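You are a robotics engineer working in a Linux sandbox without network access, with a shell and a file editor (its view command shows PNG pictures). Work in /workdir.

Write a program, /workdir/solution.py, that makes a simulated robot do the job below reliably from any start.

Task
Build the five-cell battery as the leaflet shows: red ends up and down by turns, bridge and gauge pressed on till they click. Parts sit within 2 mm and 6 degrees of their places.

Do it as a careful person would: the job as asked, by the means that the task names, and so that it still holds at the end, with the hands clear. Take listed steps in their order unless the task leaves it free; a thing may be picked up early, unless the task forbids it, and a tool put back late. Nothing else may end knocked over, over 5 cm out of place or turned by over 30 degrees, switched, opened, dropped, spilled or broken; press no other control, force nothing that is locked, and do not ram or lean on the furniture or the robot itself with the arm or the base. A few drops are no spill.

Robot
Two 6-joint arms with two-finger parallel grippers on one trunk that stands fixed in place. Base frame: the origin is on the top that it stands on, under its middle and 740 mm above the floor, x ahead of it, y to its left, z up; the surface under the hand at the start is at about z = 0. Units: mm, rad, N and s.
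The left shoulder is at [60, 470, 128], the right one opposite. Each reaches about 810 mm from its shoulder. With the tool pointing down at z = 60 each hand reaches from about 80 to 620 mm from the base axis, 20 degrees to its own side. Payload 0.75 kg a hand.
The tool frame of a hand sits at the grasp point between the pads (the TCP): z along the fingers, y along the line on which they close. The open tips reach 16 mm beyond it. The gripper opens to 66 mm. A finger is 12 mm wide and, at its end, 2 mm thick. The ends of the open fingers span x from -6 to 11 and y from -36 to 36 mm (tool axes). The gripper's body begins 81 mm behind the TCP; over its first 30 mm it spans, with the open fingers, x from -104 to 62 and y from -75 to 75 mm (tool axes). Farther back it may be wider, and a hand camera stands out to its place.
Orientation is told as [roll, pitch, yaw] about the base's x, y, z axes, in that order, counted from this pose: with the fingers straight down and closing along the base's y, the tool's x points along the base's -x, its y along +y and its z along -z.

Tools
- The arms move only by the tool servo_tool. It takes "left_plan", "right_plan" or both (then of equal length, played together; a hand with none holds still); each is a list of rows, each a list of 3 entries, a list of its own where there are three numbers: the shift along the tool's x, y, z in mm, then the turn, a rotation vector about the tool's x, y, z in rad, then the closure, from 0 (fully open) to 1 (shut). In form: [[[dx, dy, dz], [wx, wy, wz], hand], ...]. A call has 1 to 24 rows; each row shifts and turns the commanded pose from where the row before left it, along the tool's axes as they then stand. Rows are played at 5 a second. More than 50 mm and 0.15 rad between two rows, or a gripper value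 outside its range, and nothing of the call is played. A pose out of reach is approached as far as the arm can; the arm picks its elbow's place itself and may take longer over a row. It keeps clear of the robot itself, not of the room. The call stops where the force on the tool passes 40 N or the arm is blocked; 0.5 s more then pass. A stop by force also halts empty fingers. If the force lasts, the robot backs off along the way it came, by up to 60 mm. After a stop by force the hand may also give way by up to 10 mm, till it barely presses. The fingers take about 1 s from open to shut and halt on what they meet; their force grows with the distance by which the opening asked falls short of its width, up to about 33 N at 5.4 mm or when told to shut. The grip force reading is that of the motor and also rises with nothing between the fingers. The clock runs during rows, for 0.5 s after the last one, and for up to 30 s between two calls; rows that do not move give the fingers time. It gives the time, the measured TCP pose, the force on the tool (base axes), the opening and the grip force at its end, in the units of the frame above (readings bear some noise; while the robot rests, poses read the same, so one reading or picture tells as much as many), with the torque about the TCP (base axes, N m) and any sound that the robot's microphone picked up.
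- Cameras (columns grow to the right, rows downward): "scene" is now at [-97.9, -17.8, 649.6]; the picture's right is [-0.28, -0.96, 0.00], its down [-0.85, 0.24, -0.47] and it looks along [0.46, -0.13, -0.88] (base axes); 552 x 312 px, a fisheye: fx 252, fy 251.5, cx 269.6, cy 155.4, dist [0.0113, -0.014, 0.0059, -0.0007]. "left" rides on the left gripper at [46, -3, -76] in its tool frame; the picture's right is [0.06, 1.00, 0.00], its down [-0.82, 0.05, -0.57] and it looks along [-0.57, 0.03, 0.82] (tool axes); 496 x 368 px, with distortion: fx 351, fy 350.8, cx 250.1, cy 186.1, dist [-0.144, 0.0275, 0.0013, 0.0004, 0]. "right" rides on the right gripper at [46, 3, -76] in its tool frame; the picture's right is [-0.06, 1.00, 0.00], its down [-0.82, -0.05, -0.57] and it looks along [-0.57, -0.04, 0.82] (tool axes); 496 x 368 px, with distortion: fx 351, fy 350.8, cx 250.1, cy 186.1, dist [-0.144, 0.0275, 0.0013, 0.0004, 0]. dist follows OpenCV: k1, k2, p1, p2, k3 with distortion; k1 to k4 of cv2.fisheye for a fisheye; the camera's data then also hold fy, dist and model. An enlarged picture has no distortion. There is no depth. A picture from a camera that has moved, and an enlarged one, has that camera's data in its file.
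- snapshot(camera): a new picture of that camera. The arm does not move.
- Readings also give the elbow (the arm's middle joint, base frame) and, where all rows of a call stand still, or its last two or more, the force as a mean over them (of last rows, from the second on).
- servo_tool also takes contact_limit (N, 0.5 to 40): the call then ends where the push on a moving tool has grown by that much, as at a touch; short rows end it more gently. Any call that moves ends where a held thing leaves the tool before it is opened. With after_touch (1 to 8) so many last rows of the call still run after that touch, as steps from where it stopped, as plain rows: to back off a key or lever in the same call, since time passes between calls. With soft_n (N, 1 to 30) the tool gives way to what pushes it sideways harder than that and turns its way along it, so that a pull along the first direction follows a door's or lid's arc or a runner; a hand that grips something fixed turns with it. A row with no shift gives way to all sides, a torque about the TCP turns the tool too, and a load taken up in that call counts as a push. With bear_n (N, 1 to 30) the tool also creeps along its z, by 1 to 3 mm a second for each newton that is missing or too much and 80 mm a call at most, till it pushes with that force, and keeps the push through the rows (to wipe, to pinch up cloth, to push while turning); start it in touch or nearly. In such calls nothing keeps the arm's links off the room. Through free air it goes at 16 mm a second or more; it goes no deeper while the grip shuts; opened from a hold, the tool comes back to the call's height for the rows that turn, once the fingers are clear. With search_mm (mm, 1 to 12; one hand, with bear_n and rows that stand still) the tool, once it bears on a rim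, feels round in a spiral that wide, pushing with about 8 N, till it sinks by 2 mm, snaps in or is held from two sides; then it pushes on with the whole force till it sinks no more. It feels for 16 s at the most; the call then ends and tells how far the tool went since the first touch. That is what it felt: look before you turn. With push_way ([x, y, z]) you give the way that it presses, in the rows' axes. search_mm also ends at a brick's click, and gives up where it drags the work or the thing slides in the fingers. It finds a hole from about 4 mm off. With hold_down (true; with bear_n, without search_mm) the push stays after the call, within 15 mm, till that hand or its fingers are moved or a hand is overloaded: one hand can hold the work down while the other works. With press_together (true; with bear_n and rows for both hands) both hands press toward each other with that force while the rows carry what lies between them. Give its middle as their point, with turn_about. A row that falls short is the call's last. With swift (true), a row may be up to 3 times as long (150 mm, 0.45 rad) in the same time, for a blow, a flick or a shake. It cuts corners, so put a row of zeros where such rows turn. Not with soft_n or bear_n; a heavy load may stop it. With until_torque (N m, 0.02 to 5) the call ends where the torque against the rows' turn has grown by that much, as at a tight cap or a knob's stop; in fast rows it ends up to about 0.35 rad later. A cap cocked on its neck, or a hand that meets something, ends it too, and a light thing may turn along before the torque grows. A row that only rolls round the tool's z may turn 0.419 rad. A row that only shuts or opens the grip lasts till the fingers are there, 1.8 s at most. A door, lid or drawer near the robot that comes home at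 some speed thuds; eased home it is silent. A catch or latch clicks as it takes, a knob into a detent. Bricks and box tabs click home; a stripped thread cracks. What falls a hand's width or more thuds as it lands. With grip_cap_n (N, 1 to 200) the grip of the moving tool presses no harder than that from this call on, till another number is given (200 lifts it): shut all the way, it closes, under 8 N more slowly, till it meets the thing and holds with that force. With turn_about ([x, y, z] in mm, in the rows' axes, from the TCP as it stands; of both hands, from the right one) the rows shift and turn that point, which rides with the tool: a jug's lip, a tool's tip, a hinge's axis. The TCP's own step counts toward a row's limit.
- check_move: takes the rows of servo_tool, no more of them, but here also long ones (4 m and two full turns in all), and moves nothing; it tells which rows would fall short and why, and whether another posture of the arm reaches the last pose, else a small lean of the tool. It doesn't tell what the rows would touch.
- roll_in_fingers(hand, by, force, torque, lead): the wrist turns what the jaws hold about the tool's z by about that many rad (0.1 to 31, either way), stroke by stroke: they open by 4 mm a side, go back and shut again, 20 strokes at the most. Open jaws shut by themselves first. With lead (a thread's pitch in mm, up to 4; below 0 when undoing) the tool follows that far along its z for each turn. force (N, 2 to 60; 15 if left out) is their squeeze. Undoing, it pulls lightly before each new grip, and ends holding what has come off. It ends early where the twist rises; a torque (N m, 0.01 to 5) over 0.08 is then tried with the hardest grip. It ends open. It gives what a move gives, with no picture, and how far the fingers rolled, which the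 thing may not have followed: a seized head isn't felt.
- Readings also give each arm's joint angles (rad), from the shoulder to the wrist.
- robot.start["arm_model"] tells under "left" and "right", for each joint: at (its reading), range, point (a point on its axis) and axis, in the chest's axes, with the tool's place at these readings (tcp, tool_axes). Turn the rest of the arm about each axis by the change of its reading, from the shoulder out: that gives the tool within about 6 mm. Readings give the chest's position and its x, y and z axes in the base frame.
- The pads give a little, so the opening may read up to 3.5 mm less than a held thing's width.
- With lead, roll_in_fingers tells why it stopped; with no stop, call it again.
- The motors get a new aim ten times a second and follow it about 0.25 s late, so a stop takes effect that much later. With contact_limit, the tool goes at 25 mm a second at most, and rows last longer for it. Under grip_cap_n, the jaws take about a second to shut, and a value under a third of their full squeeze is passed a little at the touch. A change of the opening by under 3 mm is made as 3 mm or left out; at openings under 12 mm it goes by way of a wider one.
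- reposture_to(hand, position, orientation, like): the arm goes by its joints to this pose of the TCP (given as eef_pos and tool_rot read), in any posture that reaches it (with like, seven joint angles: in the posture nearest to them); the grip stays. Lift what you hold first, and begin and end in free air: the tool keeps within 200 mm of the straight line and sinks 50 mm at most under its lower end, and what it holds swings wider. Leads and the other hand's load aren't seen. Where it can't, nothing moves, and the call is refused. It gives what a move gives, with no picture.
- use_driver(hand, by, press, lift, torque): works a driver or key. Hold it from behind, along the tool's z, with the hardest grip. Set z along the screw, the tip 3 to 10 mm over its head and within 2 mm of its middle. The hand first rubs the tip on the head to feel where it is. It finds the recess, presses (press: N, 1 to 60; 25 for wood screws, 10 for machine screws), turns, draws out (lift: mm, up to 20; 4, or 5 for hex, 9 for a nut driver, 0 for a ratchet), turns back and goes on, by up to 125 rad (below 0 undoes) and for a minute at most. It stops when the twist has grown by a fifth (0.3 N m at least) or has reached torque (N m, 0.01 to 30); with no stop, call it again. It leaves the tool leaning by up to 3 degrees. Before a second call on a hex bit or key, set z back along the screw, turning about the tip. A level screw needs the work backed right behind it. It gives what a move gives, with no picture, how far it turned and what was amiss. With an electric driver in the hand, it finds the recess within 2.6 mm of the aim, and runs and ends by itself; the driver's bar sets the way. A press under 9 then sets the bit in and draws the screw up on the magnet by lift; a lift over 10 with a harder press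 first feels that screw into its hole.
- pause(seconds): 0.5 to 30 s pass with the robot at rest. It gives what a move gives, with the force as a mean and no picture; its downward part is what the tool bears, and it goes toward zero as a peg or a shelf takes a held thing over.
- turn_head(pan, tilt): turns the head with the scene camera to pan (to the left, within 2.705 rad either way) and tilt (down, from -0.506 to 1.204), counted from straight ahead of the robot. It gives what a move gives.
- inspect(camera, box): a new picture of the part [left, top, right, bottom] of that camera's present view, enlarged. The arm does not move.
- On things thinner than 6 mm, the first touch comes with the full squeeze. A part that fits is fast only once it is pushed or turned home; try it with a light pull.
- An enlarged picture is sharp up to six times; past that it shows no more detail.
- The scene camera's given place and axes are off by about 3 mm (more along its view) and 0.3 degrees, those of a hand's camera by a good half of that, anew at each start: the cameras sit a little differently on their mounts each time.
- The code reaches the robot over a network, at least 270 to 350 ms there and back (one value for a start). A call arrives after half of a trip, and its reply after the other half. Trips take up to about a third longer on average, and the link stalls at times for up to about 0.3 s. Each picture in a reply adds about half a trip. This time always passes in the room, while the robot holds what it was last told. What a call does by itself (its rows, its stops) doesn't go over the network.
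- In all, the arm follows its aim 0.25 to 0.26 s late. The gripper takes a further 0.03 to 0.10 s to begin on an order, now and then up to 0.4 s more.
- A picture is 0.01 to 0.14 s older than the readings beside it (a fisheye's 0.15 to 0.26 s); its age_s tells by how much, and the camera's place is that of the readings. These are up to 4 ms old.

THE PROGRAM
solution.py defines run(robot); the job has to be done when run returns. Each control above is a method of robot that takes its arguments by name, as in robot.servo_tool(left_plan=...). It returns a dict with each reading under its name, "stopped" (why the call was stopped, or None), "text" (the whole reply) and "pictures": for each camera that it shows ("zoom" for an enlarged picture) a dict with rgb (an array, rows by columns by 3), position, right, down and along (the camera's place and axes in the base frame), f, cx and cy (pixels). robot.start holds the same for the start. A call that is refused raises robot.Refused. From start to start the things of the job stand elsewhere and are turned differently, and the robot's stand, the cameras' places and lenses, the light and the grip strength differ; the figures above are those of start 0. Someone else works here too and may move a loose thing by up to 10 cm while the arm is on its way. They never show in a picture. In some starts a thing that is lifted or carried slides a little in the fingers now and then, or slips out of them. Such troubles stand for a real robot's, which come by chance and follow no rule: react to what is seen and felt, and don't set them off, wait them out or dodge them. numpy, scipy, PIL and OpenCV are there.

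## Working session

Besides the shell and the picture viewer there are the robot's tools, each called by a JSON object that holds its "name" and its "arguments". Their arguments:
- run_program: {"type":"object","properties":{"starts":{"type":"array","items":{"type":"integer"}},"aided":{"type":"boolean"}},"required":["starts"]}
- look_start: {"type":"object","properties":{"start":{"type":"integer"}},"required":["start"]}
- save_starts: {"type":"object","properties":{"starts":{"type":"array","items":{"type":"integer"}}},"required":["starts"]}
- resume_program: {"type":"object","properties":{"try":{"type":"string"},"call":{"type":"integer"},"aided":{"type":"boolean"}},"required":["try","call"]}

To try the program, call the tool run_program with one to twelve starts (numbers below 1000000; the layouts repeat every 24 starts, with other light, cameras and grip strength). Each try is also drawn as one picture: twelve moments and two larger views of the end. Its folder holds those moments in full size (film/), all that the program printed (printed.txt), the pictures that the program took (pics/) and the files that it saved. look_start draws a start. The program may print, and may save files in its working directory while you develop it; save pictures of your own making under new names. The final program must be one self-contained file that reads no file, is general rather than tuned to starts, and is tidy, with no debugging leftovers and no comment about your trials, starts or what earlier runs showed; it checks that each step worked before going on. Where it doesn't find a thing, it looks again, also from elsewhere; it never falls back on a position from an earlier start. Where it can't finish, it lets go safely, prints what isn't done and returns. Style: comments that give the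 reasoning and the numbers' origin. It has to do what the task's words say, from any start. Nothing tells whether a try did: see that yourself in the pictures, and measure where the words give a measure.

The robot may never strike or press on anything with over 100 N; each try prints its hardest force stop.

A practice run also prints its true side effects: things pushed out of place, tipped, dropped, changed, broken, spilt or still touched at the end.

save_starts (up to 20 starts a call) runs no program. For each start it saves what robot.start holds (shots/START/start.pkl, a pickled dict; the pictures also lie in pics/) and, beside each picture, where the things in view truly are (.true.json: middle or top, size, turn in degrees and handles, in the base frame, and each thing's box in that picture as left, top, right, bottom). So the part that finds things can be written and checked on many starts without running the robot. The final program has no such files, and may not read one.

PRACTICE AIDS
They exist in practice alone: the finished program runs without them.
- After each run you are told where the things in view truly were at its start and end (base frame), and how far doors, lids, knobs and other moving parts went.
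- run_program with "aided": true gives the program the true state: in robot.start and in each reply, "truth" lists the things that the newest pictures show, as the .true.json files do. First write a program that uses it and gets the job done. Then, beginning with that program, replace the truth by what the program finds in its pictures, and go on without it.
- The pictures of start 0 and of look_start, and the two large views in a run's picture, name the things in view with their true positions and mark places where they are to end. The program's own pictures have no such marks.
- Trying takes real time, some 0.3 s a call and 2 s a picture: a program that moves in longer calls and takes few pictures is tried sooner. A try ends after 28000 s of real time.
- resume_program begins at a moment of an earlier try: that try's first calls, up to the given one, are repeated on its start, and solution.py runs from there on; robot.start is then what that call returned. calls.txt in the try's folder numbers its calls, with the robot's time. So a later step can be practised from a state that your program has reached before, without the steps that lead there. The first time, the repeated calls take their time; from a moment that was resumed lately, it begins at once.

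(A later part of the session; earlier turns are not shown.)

```bash
cd /workdir; cat src/p5*.py src/p6*.py src/p7*.py
```

```text
# ---------------------------------------------------------------- the arm

# The right arm's sizes and joint ranges, as robot.start["arm_model"] gives them (its third joint is fixed).
SHOULDER, UPPER_ARM, FOREARM, WRIST = np.array([60., -470., 128.]), np.array([60., 0., 300.]), 300., 199.8
# The ranges are cut by 0.1 rad to leave room for corrections; the wrist's bend keeps off its singularity at 0.
LOWEST, HIGHEST = np.array([-2.95, -1.7, 0.35, -2.95, 0.3, -2.95]), np.array([2.95, 1.12, 3.0, 2.95, 2.1, 2.95])
DOWN = turn(y=np.pi)                # the tool's axes when its roll, pitch and yaw are 0
WIDE = 66.                          # the gripper's full opening


def links(joints):
    """The frames after the six joints, the last of them moved out to the TCP."""
    waist = frame(origin=SHOULDER) @ turn(z=joints[0])
    upper = waist @ turn(y=joints[1])
    fore = upper @ shift(*UPPER_ARM) @ turn(y=joints[2])
    rolled = fore @ shift(z=FOREARM) @ turn(z=joints[3])
    bent = rolled @ turn(y=joints[4])
    return waist, upper, fore, rolled, bent, bent @ turn(z=joints[5]) @ shift(z=WRIST)


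def tool_pose(joints):
    return links(joints)[-1]


def tool_slopes(joints):
    """The tool's twist per radian of each joint."""
    frames = links(joints)
    return np.array([adjoint(inv(frames[-1]) @ link)[:, axis] for link, axis in zip(frames, (5, 4, 4, 5, 4, 5))]).T


def joints_for(tool):
    """The elbow-up joint angles for a pose of the tool, or for many; beyond its reach the arm is stretched toward it."""
    x, y, z = np.moveaxis(tool[..., :3, 3] - WRIST * tool[..., :3, 2] - SHOULDER, -1, 0)
    upper, crook = np.linalg.norm(UPPER_ARM), np.arctan2(UPPER_ARM[0], UPPER_ARM[2])
    bend = np.arccos(np.clip((x ** 2 + y ** 2 + z ** 2 - upper ** 2 - FOREARM ** 2) / (2 * upper * FOREARM), -1, 1))
    lean = np.arctan2(np.hypot(x, y), z) - np.arctan2(FOREARM * np.sin(bend), upper + FOREARM * np.cos(bend))
    waist, pitch = np.arctan2(y, x), lean + bend
    along = np.stack([np.sin(pitch) * np.cos(waist), np.sin(pitch) * np.sin(waist), np.cos(pitch)], -1)
    side = np.stack([-np.sin(waist), np.cos(waist), 0 * waist], -1)
    rest = np.stack([np.cross(side, along), side, along], -2) @ tool[..., :3, :3]      # the tool in the forearm's axes
    return np.stack([waist, lean - crook, bend + crook, np.arctan2(rest[..., 1, 2], rest[..., 0, 2]),
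                     np.arccos(np.clip(rest[..., 2, 2], -1, 1)), np.arctan2(rest[..., 2, 1], -rest[..., 2, 0])], -1)


def spare_turn(joints):
    """How far each joint is from the nearer end of its range."""
    return np.minimum(joints - LOWEST, HIGHEST - joints)


def arch(start, goal, height, drawn_in=0, count=9):
    """A way by the joints, on which the shoulder rises by `height` and the elbow draws the hand in."""
    shares = np.linspace(0, 1, count)
    way = start + np.outer(shares ** 2 * (3 - 2 * shares), goal - start)
    way += np.outer(np.sin(np.pi * shares), (0, -height - drawn_in, drawn_in, 0, 0, 0))
    return np.clip(way, np.min([LOWEST, start, goal], 0), np.max([HIGHEST, start, goal], 0))


def read_tool(reply):
    return frame(Rotation.from_euler("xyz", reply["right_tool_rot"]).as_matrix(), reply["right_eef_pos"]) @ DOWN


def stride(before, after):
    """The move between two sets of joint angles, in rows of the longest kind (50 mm, 0.15 rad) less a margin."""
    move = twist(inv(tool_pose(before)) @ tool_pose(after))
    return max(np.linalg.norm(move[:3]) / 48, np.linalg.norm(move[3:]) / 0.144)


def paced(way, pace):
    """Rows along a list of joint angles, at `pace` of the top speed, gentle at both ends."""
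    gone = np.cumsum([0] + [stride(a, b) + 1e-9 for a, b in zip(way, way[1:])])
    count = int(gone[-1] / pace + 2)
    speed = np.minimum(1, np.minimum(np.arange(count) + 0.7, count - 0.3 - np.arange(count)) / 2)
    marks = np.cumsum(speed) / speed.sum() * gone[-1]
    return list(np.array([np.interp(marks, gone, joint) for joint in np.transpose(way)]).T)


class Arm:
    """Drives the right arm by its joint readings, making up for the joints' sag and friction.

    A joint that turns comes to rest at its aim, plus its sag, less its drag in the way it turned.
    Both are learned after every free move, starting from what is usual for this arm.
    """

    def __init__(self, robot):
        self.robot, self.clicks = robot, 0
        self.load = None                # the width of what the fingers hold
        self.take(robot.start)
        self.aim, self.closure = self.joints, 0.
        self.sag, self.drag = np.zeros(6), np.array([3, 17, 11, 4, 5, 4]) * 1e-3
        self.doubt = np.array([np.diag([8e-3, 0.3 * drag]) ** 2 for drag in self.drag])

    def take(self, reply):
        self.joints, self.opening = joints_for(read_tool(reply)), reply["right_grip_width"]
        self.push = reply["right_wrist_force"][2]
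        self.clicks += bool(re.search("heard:.*(snap|click)", reply["text"]))

    def row(self, before, after):
        move = twist(inv(tool_pose(before)) @ tool_pose(after))
        return [move[:3].tolist(), move[3:].tolist(), self.closure]

    def play(self, aims, **options):
        """Send joint aims as rows; a step that is too long for one row is split."""
        rows = []
        for aim in aims:
            way = np.linspace(self.aim, aim, int(1.03 * stride(self.aim, aim)) + 2)
            rows += [self.row(*pair) for pair in zip(way, way[1:])]
            self.aim = aim
        for part in np.array_split(np.arange(len(rows)), -(-len(rows) // 24)):
            reply = self.robot.servo_tool(right_plan=[rows[k] for k in part], **options)
            self.take(reply)
            halt = reply["stopped"] or ("a pose was out of reach" if "out of reach" in reply["text"] else "")
            if halt:
                self.aim = self.joints      # the next rows count from where the arm is
                self.doubt[:, 0, 0] += 8e-3 ** 2
            if self.load and ("left the tool" in halt or self.opening < self.load - 5):
                raise Dropped("the part has left the fingers")
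            if halt:
                raise Halted(halt)

    def reaches(self, tool):
        """Whether the robot, which keeps a distance from its own body, would come to this reading of the tool."""
        way = [*arch(self.aim, joints_for(tool @ shift(z=-80)), 0.35), joints_for(tool) - self.sag]
        return "fall short" not in self.robot.check_move(right_plan=[self.row(*pair) for pair in zip(way, way[1:])])["text"]

    def follow(self, rows, opening=None, free=True, **options):
        """Move through these joint readings, one a row; `free` says that nothing is touched on the way."""
        if opening is not None:
            self.closure = 1 - float(opening) / WIDE
        trail = [self.joints] * 3 + rows
        # A joint has to be led by its whole drag as soon as it is to turn by 2 mrad.
        ways = [np.clip((row - earlier) / 2e-3, -1, 1) for row, earlier in zip(rows, trail)]
        aims = [row - self.sag + way * self.drag for row, way in zip(rows, ways)]
        self.play(aims + aims[-1:], **options)
        self.doubt[:, 0, 0] += (1e-3 + 8e-3 * min(1, np.linalg.norm(rows[-1] - trail[0]))) ** 2
        for j in np.flatnonzero(abs(ways[-1]) == 1) if free else ():
            weights = np.array([1, -ways[-1][j]])
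            gain = self.doubt[j] @ weights / (weights @ self.doubt[j] @ weights + 2e-3 ** 2)
            self.sag[j], self.drag[j] = (self.sag[j], self.drag[j]) + gain * (self.joints[j] - rows[-1][j])
            self.doubt[j] -= np.outer(gain, weights @ self.doubt[j])

    def grip(self, opening):
        """Work the fingers alone, and wait for them."""
        self.closure = 1 - float(opening) / WIDE
        self.play([self.aim] * 2)


def slab(*sections):
    """Corners of a solid between two rectangles, each given as z, two x and two y."""
    return np.array([(x, y, z) for z, xs, ys in sections for x, y in product(xs, ys)], float)


def finger(side, opening):
    """A finger's three pieces in the tool's frame: a wedge, thin at the tip, whose pad leans back a little."""
    sections = [(z, xs, side * (opening / 2 + np.array(ys))) for z, xs, ys in (
        (16, (-3, 8), (0, 2)), (-30, (-19, 24), (3, 23)), (-52, (-28, 33), (5, 28)), (-75, (-20, 25), (6, 28)))]
    return [slab(*pair) for pair in zip(sections, sections[1:])]


def block(xs, ys, zs):
    return slab(*[(z, xs, ys) for z in zs])


# The finger rail, the camera, the bracket opposite it and the wrist, in the tool's frame.
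HAND = [block((-24, 32), (-75, 75), (-75, -104)), block((32, 62), (-11, 11), (-68, -92)),
        block((-108, -20), (-26, 26), (-98, -150)), block((-42, 42), (-42, 42), (-104, -235))]


def studded(piece, gap):
    """Points on the faces of a piece, about `gap` apart."""
    corners = piece.reshape(2, 2, 2, 3)
    counts = [2 + int(np.linalg.norm(np.diff(corners, axis=k), axis=3).max() / gap) for k in range(3)]
    shares = [np.linspace((1, 0), (0, 1), count) for count in counts]
    outer = np.ones(counts, bool)
    outer[1:-1, 1:-1, 1:-1] = False
    return np.einsum("ai,bj,ck,ijkx->abcx", *shares, corners)[outer]


# ---------------------------------------------------------------- what is known, and how well

class Node:
    """A frame that hangs on another one, or on the bench. Its error is a twist in its own axes."""

    def __init__(self, number, kind=None):
        self.slot, self.kind = slice(6 * number, 6 * number + 6), kind
        self.parent = self.local = None             # no local pose: not found yet, or lost

    @property
    def found(self):
        return self.local is not None and (self.parent is None or self.parent.found)

    @property
    def pose(self):
        return self.parent.pose @ self.local if self.parent else self.local

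    @property
    def skin(self):
        return apply(self.pose, self.kind.skin)

    def jacobian(self, size):
        rows = adjoint(inv(self.local)) @ self.parent.jacobian(size) if self.parent else np.zeros((6, size))
        rows[:, self.slot] += np.eye(6)
        return rows

    def correct(self, error):
        if self.local is not None:
            self.local = self.local @ step(error)


class Tool(Node):
    """The true tool frame. Its errors are the six angles by which the joints differ from their readings."""
    found = True

    def __init__(self, number, arm):
        super().__init__(number)
        self.arm, self.offsets = arm, np.zeros(6)

    @property
    def joints(self):
        return self.arm.joints + self.offsets

    @property
    def pose(self):
        return tool_pose(self.joints)

    def jacobian(self, size):
        rows = np.zeros((6, size))
        rows[:, self.slot] = tool_slopes(self.joints)
        return rows

    def correct(self, error):
        self.offsets = self.offsets + error


class Belief:
    """One Kalman filter over the tool, the two cameras and all things."""

    def __init__(self, arm, kinds):
        self.tool, self.hand, self.head = Tool(0, arm), Node(1), Node(2)
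        self.things = [Node(number, kind) for number, kind in enumerate(kinds, 3)]
        self.size = 6 * (3 + len(kinds))
        self.doubt = np.zeros((self.size, self.size))

    def put(self, node, parent, local, doubt):
        """Forget all about a node, and hang it up anew."""
        node.parent, node.local = parent, local
        self.doubt[node.slot], self.doubt[:, node.slot] = 0, 0
        self.loosen(node, doubt)

    def loosen(self, node, doubt):
        self.doubt[node.slot, node.slot] += doubt

    def between(self, viewer, node):
        """The node's pose in the viewer's frame (None is the bench's), and how all errors bear on that."""
        if viewer is None:
            return node.pose, node.jacobian(self.size)
        pose = inv(viewer.pose) @ node.pose
        return pose, node.jacobian(self.size) - adjoint(inv(pose)) @ viewer.jacobian(self.size)

    def hand_over(self, node, parent):
        """From now on the node moves with this parent."""
        change = np.eye(self.size)
        node.local, change[node.slot] = self.between(parent, node)
        node.parent, self.doubt = parent, change @ self.doubt @ change.T

    def observe(self, jacobian, surprise, noise):
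        gain = self.doubt @ jacobian.T @ np.linalg.inv(jacobian @ self.doubt @ jacobian.T + noise)
        keep = np.eye(self.size) - gain @ jacobian
        self.doubt = keep @ self.doubt @ keep.T + gain @ noise @ gain.T
        for node in (self.tool, self.hand, self.head, *self.things):
            node.correct((gain @ surprise)[node.slot])

    def absorb(self, jacobian, doubt, moved, information, floor):
        """Take in an edge fit that has `moved` a pose from its prior, whose covariance was `doubt`."""
        strengths, ways = np.linalg.eigh(information)
        root = (ways * np.sqrt(np.maximum(strengths, 1e-9))).T
        alone = moved + np.linalg.solve(root.T @ root, np.linalg.solve(doubt, moved))     # without the prior's pull
        self.observe(root @ jacobian, root @ alone, np.eye(6) + root @ floor @ root.T)


# ---------------------------------------------------------------- looking

HEAD = -0.5, 1.0                    # pan and tilt that put the whole work area in the middle of the fisheye
AREA = (70, 520), (-630, 170)       # x and y between which the job's things are looked for
KINDS = [LEAFLET, BOARD, RACK, HOLDER, BRIDGE, SPACER, *[CELL] * 5, CARD, GAUGE]       # in the order of the search


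def grid(xs, ys, gap, z=0):
    return np.array([(x, y, z) for x in np.arange(xs[0], xs[1] + 1, gap) for y in np.arange(ys[0], ys[1] + 1, gap)])


def in_area(point):
    return all(low < value < high for value, (low, high) in zip(point, AREA))


def resting(kind, rest, x, y, yaw, floor):
    """The pose of a thing that rests on a level floor with its middle over x, y."""
    pose = turn(z=yaw) @ rest
    middle, lowest = apply(pose, kind.middle), apply(pose, kind.corners)[:, 2].min()
    return shift(x - middle[0], y - middle[1], 0 if kind.lean == LEVEL else floor - lowest) @ pose


def resting_doubt(kind, pose, across):
    """The covariance of such a pose."""
    return spread([across, across, 0.2 + 25 * kind.lean, kind.lean, kind.lean, 0.2], level_at(pose, kind.middle))


class Sight(Belief):
    """Finds the things with the head's camera, and keeps track of them with both cameras."""

    def __init__(self, robot, arm):
        super().__init__(arm, KINDS)
        self.robot, self.arm = robot, arm
        self.holder, self.bridge = self.things[3:5]
        robot.turn_head(pan=HEAD[0], tilt=HEAD[1])
        self.lens = {self.head: robot.snapshot(camera="scene")["pictures"]["scene"],
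                     self.hand: robot.start["pictures"]["right"]}
        self.mount = inv(read_tool(robot.start)) @ camera_pose(self.lens[self.hand])
        # The errors are those that the robot's description names.
        self.doubt_joints()
        self.put(self.hand, self.tool, self.mount, spread([1.5] * 3 + [0.004] * 3))
        self.put(self.head, None, camera_pose(self.lens[self.head]), spread([3, 3, 5] + [0.005] * 3))
        self.white, self.last_joints = {}, arm.joints

    def doubt_joints(self):
        self.put(self.tool, None, None, np.diag([0.02, 0.015, 0.015, 0.035, 0.035, 0.04]) ** 2)

    def known(self, *left_out):
        return [thing for thing in self.things if thing.found and thing not in left_out]

    def play(self, thing, by):
        """The covariance of a shift by about so many mm: between the pads, or along what the thing rests on."""
        if thing.parent is self.tool:
            return spread(by * np.array([1, 0.2, 1, 0.5 / thing.kind.radius, 0.045, 0.5 / thing.kind.radius]), inv(thing.local) @ shift(z=12))
        lean = thing.kind.lean
        return spread(by * np.array([1, 1, 2 * lean, 0.1 * lean, 0.1 * lean, 1 / thing.kind.radius]),
                      level_at(thing.pose, thing.kind.middle))

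    def nudged(self, thing, by):
        self.loosen(thing, self.play(thing, by))

    def bodies(self, camera, things):
        view = inv(camera.pose)
        return [(thing.kind, view @ thing.pose) for thing in things]

    def photograph(self, camera, points, pitch=3):
        """An enlarged picture round these points, with the robot marked in it; None if they are out of view."""
        lens, seen = self.lens[camera], apply(inv(camera.pose), points)
        size = np.array(lens["rgb"].shape[1::-1])
        aside = np.hypot(*seen[:, :2].T) + 1e-9
        angle = np.arctan2(aside, seen[:, 2])
        # Only a box is wanted, so both lenses are taken simply: the hand's lies between a pinhole and a fisheye.
        radius = angle if camera is self.head else (angle + np.tan(np.minimum(angle, 1.2))) / 2
        pixels = [lens["cx"], lens["cy"]] + seen[:, :2] * (lens["f"] * radius / aside)[:, None]
        pixels = pixels[((pixels > 0) & (pixels < size)).all(1)]
        if len(pixels) < 3:
            return None
        margin = 8 if camera is self.head else 30
        half = np.maximum(np.ptp(pixels, axis=0) / 2 + margin, size.max() / 12 if camera is self.head else size / 5)
        middle = (pixels.min(0) + pixels.max(0)) / 2
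        box = np.r_[np.maximum(middle - half, 0), np.minimum(middle + half, size)]
        data = self.robot.inspect(camera="scene" if camera is self.head else "right", box=box.astype(int).tolist())["pictures"]["zoom"]
        if camera is self.hand:     # the arm may have crept on since its last reading
            self.arm.joints = joints_for(camera_pose(data) @ inv(self.mount))
        # The joints' errors change a little with the posture: by some mrad for a radian.
        self.loosen(self.tool, np.eye(6) * (2e-3 ** 2 * np.linalg.norm(self.arm.joints - self.last_joints)))
        self.last_joints = self.arm.joints
        picture = Picture(data, self.white.get(camera, 128), pitch)
        self.hide_robot(picture, camera)
        if camera not in self.white:
            self.white[camera] = self.table_colour(picture, camera)
            hidden, picture = picture.hidden, Picture(data, self.white[camera], pitch)
            picture.hidden = hidden
        return picture

    def table_colour(self, picture, camera):
        """Most of the work area is bare table, so the median of what shows of it is the table's colour."""
        pixels = picture.pixels(apply(inv(camera.pose), grid((100, 400), (-330, 150), 8)))
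        column, row = pixels[picture.shows(pixels)].astype(int).T
        return np.median(picture.rgb[row, column], axis=0)

    def hide_robot(self, picture, camera):
        view, tool = inv(camera.pose), self.tool.pose
        pieces = [apply(tool, piece) for side in (1, -1) for piece in finger(side, self.arm.opening)]
        margin = 1.5
        if camera is self.head:
            _, upper, fore, rolled, _, _ = links(self.tool.joints)
            limbs = [upper[:3, 3], apply(upper, (0, 0, UPPER_ARM[2])), fore[:3, 3], rolled[:3, 3]]
            pieces += [apply(tool, piece) for piece in HAND]
            pieces += [np.vstack([ends[0] + 42 * BALL, ends[1] + 42 * BALL]) for ends in zip(limbs, limbs[1:])]
            for tier in ARM_BASE:
                picture.hide(apply(view, tier.skin))
            # Until the hand's camera has seen the bench, the arm's place is known only roughly.
            margin = 3 + 250 * np.sqrt(np.diag(self.doubt)[self.tool.slot].max())
        for piece in pieces:
            picture.hide(apply(view, (piece[:, None] + margin * BALL).reshape(-1, 3)))

    def measure(self, picture, camera, thing, reach=10):
        """Fit a thing to a picture. True if it is about where it should be, False if not, None if it hardly shows."""
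        prior, jacobian = self.between(camera, thing)
        bodies = self.bodies(camera, [thing] + self.known(thing))
        points = visible_edges(picture, bodies).points
        if len(points) < 15 or agreement(picture, bodies)[1].sum() < 40:
            return None
        plain, floor = len(points) > len(thing.kind.rims) / 8, model_error(prior, points)
        doubt = jacobian @ self.doubt @ jacobian.T + floor
        merit, fit = best_fit(picture, bodies, doubt, reach)
        if merit < GOOD and plain:      # it may have slipped or been pushed, which a clearly better fit would show
            play = self.play(thing, 6)
            afresh = best_fit(picture, bodies, doubt + play, 10)
            if afresh[0] > max(merit, 0.62) + 0.08:
                self.loosen(thing, play)
                (merit, fit), doubt = afresh, doubt + play
        # In front of the black holder or fingers, the card's black chips tell nothing.
        if merit < FAIR or (not (thing.kind is CARD and thing.parent) and mistaken(picture, bodies, fit.pose)):
            return False if plain else None
        # Where many edges are not met, some that are met are the wrong ones.
        floor *= (1 + 10 * max(0, 0.85 - fit.quality)) ** 2
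        self.absorb(jacobian, doubt, twist(inv(prior) @ fit.pose), fit.information, floor)
        return True

    def find(self, thing, camera, overview):
        """Look for a thing at every patch of its main colour that nothing known explains, the largest first."""
        kind, eye, others = thing.kind, camera.pose, self.bodies(camera, self.known())
        free = unexplained(overview, others)
        count, _, stats, middles = cv2.connectedComponentsWithStats(np.uint8(free & (overview.paints == kind.colours[0])))
        areas, best = stats[:, cv2.CC_STAT_AREA], (FAIR, None, None)
        for patch in sorted(range(1, count), key=lambda n: -areas[n])[:8]:
            ray = overview.rays(middles[[patch]] * overview.pitch)
            way = eye[:3, :3] @ ray[0]
            spot = eye[:3, 3] + way * (20 - eye[2, 3]) / way[2]
            if best[0] < GOOD and areas[patch] > kind.radius / 8 and (in_area(spot) or kind is LEAFLET):
                picture = self.photograph(camera, spot + 1.4 * kind.radius * BALL)
                places = [(spot, self.floor_under(spot[None])[0])]
                behind = eye[:3, 3] + way * min(cast(others, ray)[0][0], 1e4)
                if behind[2] > 15 and kind.lean > 0.1 and in_area(behind):      # it may lie on top of what is there
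                    places.append((behind + way * 9 / way[2], behind[2]))
                for place in places if picture else ():
                    best = max(best, (*self.search(kind, camera, picture, *place), picture), key=first)
        _, pose, picture = best
        if picture is not None:
            self.put(thing, None, pose, resting_doubt(kind, pose, 20))
            if not self.measure(picture, camera, thing, 4):
                thing.local = None
            elif kind.lean > 0.1:
                self.settle(thing)

    def search(self, kind, camera, picture, spot, floor):
        """Try every way of resting and every yaw near a spot; gives the merit and the pose of the best."""
        view, others = inv(camera.pose), self.bodies(camera, self.known())
        free = unexplained(picture, others)

        def slid(pose, across):
            score, seen = slide(picture, free, kind, view @ pose, resting_doubt(kind, pose, across))
            return score, inv(view) @ seen

        def fitted(pose, reach):
            """A fit counts for less where most of it is out of view, hidden, or explained by other things."""
            seen = view @ pose
            merit, fit = rated_fit(picture, [(kind, seen)] + others, seen, resting_doubt(kind, pose, 10), reach)
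            if fit is None:
                return 0, pose
            whole, shown = (sketch(picture, [(kind, fit.pose)] + more)[1] == 0 for more in ([], others))
            share = picture.shows(picture.pixels(apply(fit.pose, kind.skin))).mean() / 0.8
            return merit * min(1, share, (shown & free).sum() / (0.65 * whole.sum() + 1)), inv(view) @ fit.pose

        best = 0, None
        for rest, odds in kind.rests:
            if best[0] > 0.95 * odds:
                break
            yaws = circle(48 if kind.radius > 60 else 24)
            tries = [slid(resting(kind, rest, *spot[:2], yaw, floor), kind.radius / 5) for yaw in yaws]
            peaks = [this for k, this in enumerate(tries) if this[0] >= max(tries[k - 1][0], tries[k + 1 - len(yaws)][0])]
            merit, pose = max((fitted(slid(pose, 5)[1], 10) for _, pose in sorted(peaks, key=first)[-4:]), key=first)
            if kind.lean > 0.1 and 0.4 < merit < 0.9:     # it may lean on a board's edge
                pivot = frame(origin=apply(pose, kind.middle))
                leans = [pivot @ turn(0.35 * np.cos(way), 0.35 * np.sin(way)) @ inv(pivot) @ pose for way in circle(8)]
                merit, pose = max((merit + 0.02, pose), *(fitted(lean, 5) for lean in leans), key=first)
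            best = max(best, (merit * odds, pose), key=first)
        if best[0] > FAIR and mistaken(picture, [(kind, view @ best[1])] + others, view @ best[1]):
            return max((fitted(best[1] @ turned, 5) for turned in LOOK_ALIKES[kind]), key=first)
        return best

    def floor_under(self, points):
        """The height of the table, or of a board or plate, under each point."""
        floor = np.zeros(len(points))
        for board in self.known():
            if board.kind in (BOARD, RACK, HOLDER):
                plate = board.kind.prisms[0]
                floor[(abs(apply(inv(board.pose), points)[:, :2] - plate.middle) < plate.half - 1).all(1)] = BASE_TOP
        return floor

    def touches(self, thing, gap):
        """Take in that a thing touches what it seemed to be so far above. That tells its distance better than its size."""
        up = thing.pose[2, :3]
        self.observe(np.r_[up, np.cross(thing.kind.middle, up)][None] @ thing.jacobian(self.size), [-gap], np.eye(1) * 0.6 ** 2)

    def settle(self, thing):
        """A loose thing near the table or a board lies on it."""
        gap = (thing.skin[:, 2] - self.floor_under(thing.skin)).min()
        if gap < 10:
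            self.touches(thing, gap)

    def check(self, thing):
        """Measure a thing with the head's camera; it is lost if that shows it to be gone."""
        picture = self.photograph(self.head, thing.skin)
        verdict = picture and self.measure(picture, self.head, thing)
        if verdict is False:
            thing.local = None
        return verdict

    def survey(self, camera, kind=None):
        """Search the camera's whole view for all that is missing, or for that of one kind."""
        missing = [thing for thing in self.things if thing.local is None and kind in (None, thing.kind)]
        overview = missing and self.photograph(camera, grid(*AREA, 30), pitch=2)
        for thing in missing if overview else ():
            self.find(thing, camera, overview)
```

```bash
cd /workdir; cat src/p1*.py src/p2*.py src/p3*.py
```

```text
"""Build the five-cell battery with the right arm.

Every thing on the bench has a model made of boxes and cylinders. Its edges are fitted to the
pictures, and one Kalman filter turns these fits into the poses of the things and into the
errors of the arm's joints and of both cameras. Each part is looked at before it is gripped,
again in the fingers, and once more in its place. Units: mm, rad, N and s.
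"""
import re
from collections import namedtuple
from itertools import groupby, product
from operator import itemgetter

import cv2
import numpy as np
from scipy.signal import fftconvolve
from scipy.sparse.csgraph import dijkstra
from scipy.spatial.transform import Rotation

first = itemgetter(0)


class Trouble(Exception):
    """A step did not go as it should; the bench has to be looked over again."""


class Halted(Trouble):
    """The arm did not get to the end of a move."""


class Dropped(Trouble):
    """The part has left the fingers."""


# ---------------------------------------------------------------- poses, as 4 x 4 matrices

def frame(rotation=np.eye(3), origin=(0, 0, 0)):
    pose = np.eye(4)
    pose[:3, :3], pose[:3, 3] = rotation, origin
    return pose


def shift(x=0, y=0, z=0):
    return frame(origin=(x, y, z))


def turn(x=0, y=0, z=0):
    return frame(cv2.Rodrigues(np.array([x, y, z], float))[0])


def inv(pose):
    return frame(pose[:3, :3].T, -pose[:3, :3].T @ pose[:3, 3])


def apply(pose, points):
    return np.asarray(points, float) @ pose[:3, :3].T + pose[:3, 3]


def step(x):
    """The pose of a twist: three shifts, then a rotation vector."""
    return shift(*x[:3]) @ turn(*x[3:])


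def twist(pose):
    return np.r_[pose[:3, 3], Rotation.from_matrix(pose[:3, :3]).as_rotvec()]


def adjoint(pose):
    """Carries a small twist from the axes of `pose` into those that `pose` is given in."""
    rotation = pose[:3, :3]
    return np.block([[rotation, np.cross(pose[:3, 3], rotation.T).T], [np.zeros((3, 3)), rotation]])


def spread(sigmas, axes=np.eye(4)):
    """Covariance of a pose whose six errors are independent along `axes`, given in its own frame."""
    carry = adjoint(axes)
    return carry @ np.diag(np.square(sigmas)) @ carry.T


def level_at(pose, point):
    """The bench's axes at a point of a thing, in the thing's frame."""
    return inv(pose) @ frame(origin=apply(pose, point))


def lifted(pose, height):
    return shift(z=height) @ pose


def circle(count):
    return np.linspace(0, 2 * np.pi, count, endpoint=False)


BALL = np.array([way / np.linalg.norm(way) for way in np.array(list(product((-1, 0, 1), repeat=3))) if way.any()])


# ---------------------------------------------------------------- shapes

TABLE, BLACK, ORANGE, PURPLE, RED, GREEN, WOOD, GREY, METAL, PAPER = range(10)
EDGE_GAP = 1.5                      # between the points at which an edge is looked for


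class Prism:
    """An upright box or cylinder in its thing's frame, less its holes.

    `rims` tells which of its lower and upper rim are sharp enough to measure by.
    """

    def __init__(self, paint, middle, half, z, corner=0., holes=(), rims=(True, True)):
        self.paint, self.z, self.corner, self.holes, self.sharp = paint, z, corner, holes, rims
        self.middle, self.half = np.array(middle, float), np.array(half, float)
        self.round = corner >= max(half)

    def span(self, origin, rays):
        """Where each ray (a column) enters and leaves the prism, and through which faces."""
        a, b = (self.z[0] - origin[2]) / rays[2], (self.z[1] - origin[2]) / rays[2]
        enter, leave = np.minimum(a, b), np.maximum(a, b)
        face_in, face_out = np.zeros((2, len(a)), int)
        start = origin[:2] - self.middle
        if self.round:
            norm = rays[0] ** 2 + rays[1] ** 2
            nearest = -(start @ rays[:2]) / norm
            square = nearest ** 2 - (start @ start - self.corner ** 2) / norm
            chord = np.sqrt(np.maximum(square, 0))
            slabs = [(np.where(square > 0, nearest - chord, np.inf), nearest + chord)]
        else:
            ends = [((-h - s) / r, (h - s) / r) for h, s, r in zip(self.half, start, rays)]
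            slabs = [(np.minimum(a, b), np.maximum(a, b)) for a, b in ends]
        for face, (a, b) in enumerate(slabs, 1):
            face_in[a > enter], face_out[b < leave] = face, face
            enter, leave = np.maximum(enter, a), np.minimum(leave, b)
        return enter, leave, face_in, face_out

    def hit(self, origin, rays):
        enter, leave, face, _ = self.span(origin, rays)
        for k, hole in enumerate(self.holes, 1):
            a, b, _, wall = hole.span(origin, rays)
            inside = (a <= enter + 1e-6) & (b > enter)
            enter, face = np.where(inside, b, enter), np.where(inside, wall + 3 * k, face)
        return np.where((enter < leave - 1e-6) & (enter > 0), enter, np.inf), face

    def outline(self, gap):
        """Points round the prism's footprint, and its direction at each."""
        if self.round:
            angle = circle(max(12, int(2 * np.pi * self.corner / gap)))
            out = np.c_[np.cos(angle), np.sin(angle)]
            return self.middle + self.corner * out, out[:, ::-1] * [-1, 1]
        points, along = [], []
        for out in np.array([(1, 0), (-1, 0), (0, 1), (0, -1)]):
            length = self.half @ abs(out[::-1]) - max(self.corner, 0.4)
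            for s in np.linspace(-length, length, max(2, int(2 * length / gap))):
                points.append(self.middle + out * self.half + s * out[::-1])
                along.append(out[::-1])
        return np.array(points), np.array(along)

    def rims(self):
        """Rows of a point on a sharp rim and the rim's direction there."""
        points, along = self.outline(EDGE_GAP)
        flat = np.zeros(len(points))
        own = [np.c_[points, flat + z, along, flat] for z, sharp in zip(self.z, self.sharp) if sharp]
        return own + [rim for hole in self.holes for rim in hole.rims()]

    def uprights(self, eye):
        """The same for a box's upright edges, or for a cylinder's outline as seen from `eye`."""
        low, high = self.z
        if high - low < 3 or (self.corner > 1 and not self.round):
            return []
        if self.round:
            sight = eye[:2] - self.middle
            wide = np.arccos(min(1, self.corner / np.hypot(*sight)))
            angle = np.arctan2(sight[1], sight[0]) + np.array([wide, -wide])
            feet = self.middle + self.corner * np.c_[np.cos(angle), np.sin(angle)]
        else:
            feet = self.middle + (self.half - 0.3 * self.corner) * list(product((1, -1), repeat=2))
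        heights = np.linspace(low + 1, high - 1, int((high - low) / EDGE_GAP))
        return [np.array([(*foot, z, 0, 0, 1) for foot in feet for z in heights])]

    def distance(self, points):
        """How far each point is from the prism, its holes filled; below 0 inside it."""
        side = abs(points[:, :2] - self.middle) - self.half + self.corner
        side = np.hypot(*np.maximum(side, 0).T) + np.minimum(side.max(1), 0) - self.corner
        up = np.maximum(self.z[0] - points[:, 2], points[:, 2] - self.z[1])
        return np.hypot(np.maximum(side, 0), np.maximum(up, 0)) + np.minimum(np.maximum(side, up), 0)


def disc(paint, middle, radius, z, **more):
    return Prism(paint, middle, (radius, radius), z, radius, **more)


class Kind:
    """The model of a thing: its prisms, the colours that betray it and the ways it can rest.

    The rare ways are believed only where they fit a picture better by a tenth. `lean` is how far it
    may be from level as it rests: a loose part may lie over a board's edge.
    """

    def __init__(self, name, colours, prisms, rests=(np.eye(4),), rare=(), lean=0.15):
        self.name, self.colours, self.prisms, self.lean = name, colours, prisms, lean
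        self.rests = [(rest, 1) for rest in rests] + [(rest, 0.9) for rest in rare]
        self.rims = np.vstack([rim for prism in prisms for rim in prism.rims()])
        low = np.min([[*(p.middle - p.half), p.z[0]] for p in prisms], 0)
        high = np.max([[*(p.middle + p.half), p.z[1]] for p in prisms], 0)
        self.corners = np.array(list(product(*zip(low, high))))
        self.middle, self.half, self.radius = (low + high) / 2, (high - low) / 2, np.linalg.norm(high - low) / 2
        self.skin = np.array([(*point, z) for p in prisms for point in p.outline(6)[0]
                              for z in np.linspace(*p.z, 2 + int((p.z[1] - p.z[0]) / 12))])

    def edges(self, eye):
        return np.vstack([self.rims] + [edge for prism in self.prisms for edge in prism.uprights(eye)])

    def distance(self, points):
        return np.min([prism.distance(points) for prism in self.prisms], 0)


# ---------------------------------------------------------------- the things, as measured in close-ups

# In the finished battery all these frames are parallel: x along the row of cells, the card on the -y side.
SOCKETS = [(24 * k, 0) for k in range(-2, 3)]
POSTS = [(-72, 0), (72, 0)]
BASE_TOP = 6                        # of the two wooden boards and of the holder's plate
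BEVEL = 1.0                         # their lower edges show this far above the table
LEVEL = 1e-3
UPPER_RIM, NO_RIM = (False, True), (False, False)
UPRIGHT, OVERTURNED = np.eye(4), turn(x=np.pi)
ON_ITS_SIDE = turn(x=np.pi / 2), turn(x=-np.pi / 2)

HOLDER = Kind("holder", [BLACK], [
    Prism(BLACK, (0, -8.1), (81.8, 29.8), (BEVEL, BASE_TOP), 5),
    Prism(BLACK, (0, 0), (62, 14), (BASE_TOP, 26), 3,
          [disc(None, at, radius, z, rims=UPPER_RIM) for radius, z in ((11, (24.6, 26)), (9.5, (BASE_TOP, 24.6)))
           for at in SOCKETS]),
    *[disc(METAL, at, 5, (BASE_TOP, 6.3), rims=UPPER_RIM) for at in SOCKETS],
    *[disc(BLACK, at, 6.4, (BASE_TOP, 48.3)) for at in POSTS],
    *[disc(BLACK, at, 3.9, (48.3, 77), rims=NO_RIM) for at in POSTS],
    *[Prism(BLACK, (x, -28), (3.2, 4), (BASE_TOP, 24.6)) for x in (-28.25, 28.25)]],
    lean=LEVEL)
CARD = Kind("card", [GREEN, BLACK], [
    Prism(GREEN, (0, 0), (28, 0.8), (-19, 19)),
    Prism(BLACK, (-15.1, -1.9), (5.9, 1.1), (2.8, 12.3)),
    Prism(BLACK, (14.5, -2.9), (5.5, 2.1), (1, 11)),
    *[Prism(METAL, (x, -2.9), (2.6, 2.1), (-5.5, 0), 2, rims=NO_RIM) for x in (-6.7, 1.2)]],
    rare=ON_ITS_SIDE)
CELL = Kind("cell", [PURPLE, RED], [
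    disc(PURPLE, (0, 0), 9.1, (-31.9, 20.1)),
    disc(RED, (0, 0), 9.1, (20.1, 31.8), rims=UPPER_RIM),
    disc(METAL, (0, 0), 4.6, (31.8, 32.4), rims=UPPER_RIM),
    disc(METAL, (0, 0), 6.9, (-32.3, -31.9), rims=(True, False))],
    (UPRIGHT, OVERTURNED, ON_ITS_SIDE[0]))
SPACER = Kind("spacer", [ORANGE], [
    Prism(ORANGE, (0, 0), (80, 14), (-4, 4), 4,
          [disc(None, at, 10, (-4, 4)) for at in SOCKETS] + [disc(None, at, 4.5, (-4, 4)) for at in POSTS])])
BRIDGE = Kind("bridge", [ORANGE, RED], [
    Prism(ORANGE, (0, 0), (81.7, 15.8), (-6.4, 7), 4),
    Prism(ORANGE, (0, 0), (19.5, 11.6), (7, 12.2), 0, [Prism(None, (0, 0), (17.4, 9.4), (7, 12.2))]),
    *[disc(paint, (x, 0), 5.85, (7, 15.1)) for paint, x in ((RED, -52), (BLACK, 52))],
    *[disc(METAL, (x, 0), 2.4, (15.1, 16.3), rims=UPPER_RIM) for x in (-52, 52)]],
    rare=(OVERTURNED, *ON_ITS_SIDE))
GAUGE = Kind("gauge", [BLACK, GREEN], [
    Prism(BLACK, (0, 0), (17, 8.85), (-8.35, 8.35), 1),
    *[Prism(GREEN, (7.06 * k, 0), (2.7, 4.55), (8.35, 8.95), rims=UPPER_RIM) for k in (-1.5, -0.5, 0.5, 1.5)]],
    (UPRIGHT, ON_ITS_SIDE[0]), (turn(x=np.pi / 4), OVERTURNED, turn(y=np.pi / 2)))
# Turned so, a part keeps its outline and differs only in its colours.
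LOOK_ALIKES = {CARD: [turn(z=np.pi)], CELL: [OVERTURNED], BRIDGE: [turn(z=np.pi)], GAUGE: [OVERTURNED, *ON_ITS_SIDE]}
RACK = Kind("rack", [WOOD], [
    Prism(WOOD, (0, 0), (80, 65), (BEVEL, BASE_TOP)),
    *[Prism(GREY, (0, y), (xs[-1] + 16.5, 14), (BASE_TOP, 21.7), 4,
            [disc(None, (x, y), 10.2, (BASE_TOP, 21.7), rims=UPPER_RIM) for x in xs])
      for y, xs in ((-28, (-50, 0, 50)), (28, (-25, 25)))]],
    lean=LEVEL)
BOARD = Kind("parts board", [WOOD], [
    Prism(WOOD, (0, 0), (95, 85), (BEVEL, BASE_TOP)),
    *[Prism(GREY, (x, -67), (3.2, 4), (BASE_TOP, 20)) for x in (-68.3, -11.7)]],
    lean=LEVEL)
# The leaflet is an A3 sheet on a stand. It is known by its large drawing of the battery from above.
LEAFLET = Kind("leaflet", [ORANGE, BLACK], [
    Prism(PAPER, (0, 148.5), (210, 148.5), (-3, 0)),
    Prism(BLACK, (101.5, 46), (92.5, 34), (0, 0.1), 6, rims=UPPER_RIM),
    Prism(ORANGE, (101.5, 55), (92.5, 18), (0.1, 0.2), 4, rims=UPPER_RIM),
    Prism(BLACK, (101.5, 55), (20, 11), (0.2, 0.3), rims=UPPER_RIM)],
    (turn(x=np.radians(62)),), lean=0.03)
ARM_BASE = [Kind("arm's base", [], [disc(BLACK, (60, -470), radius, (0, top))]) for radius, top in ((110, 18), (74, 80), (52, 150))]
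KEEP_OUT = Kind("zone round the base", [], [disc(BLACK, (60, -470), 110, (-50, 87))])      # as check_move tells it
FIXTURES = ARM_BASE + [Kind("mast", [], [disc(GREY, (0, 0), 55, (0, 650))]),
                       Kind("wall", [], [Prism(PAPER, (300, -750), (600, 100), (0, 900))])]
```

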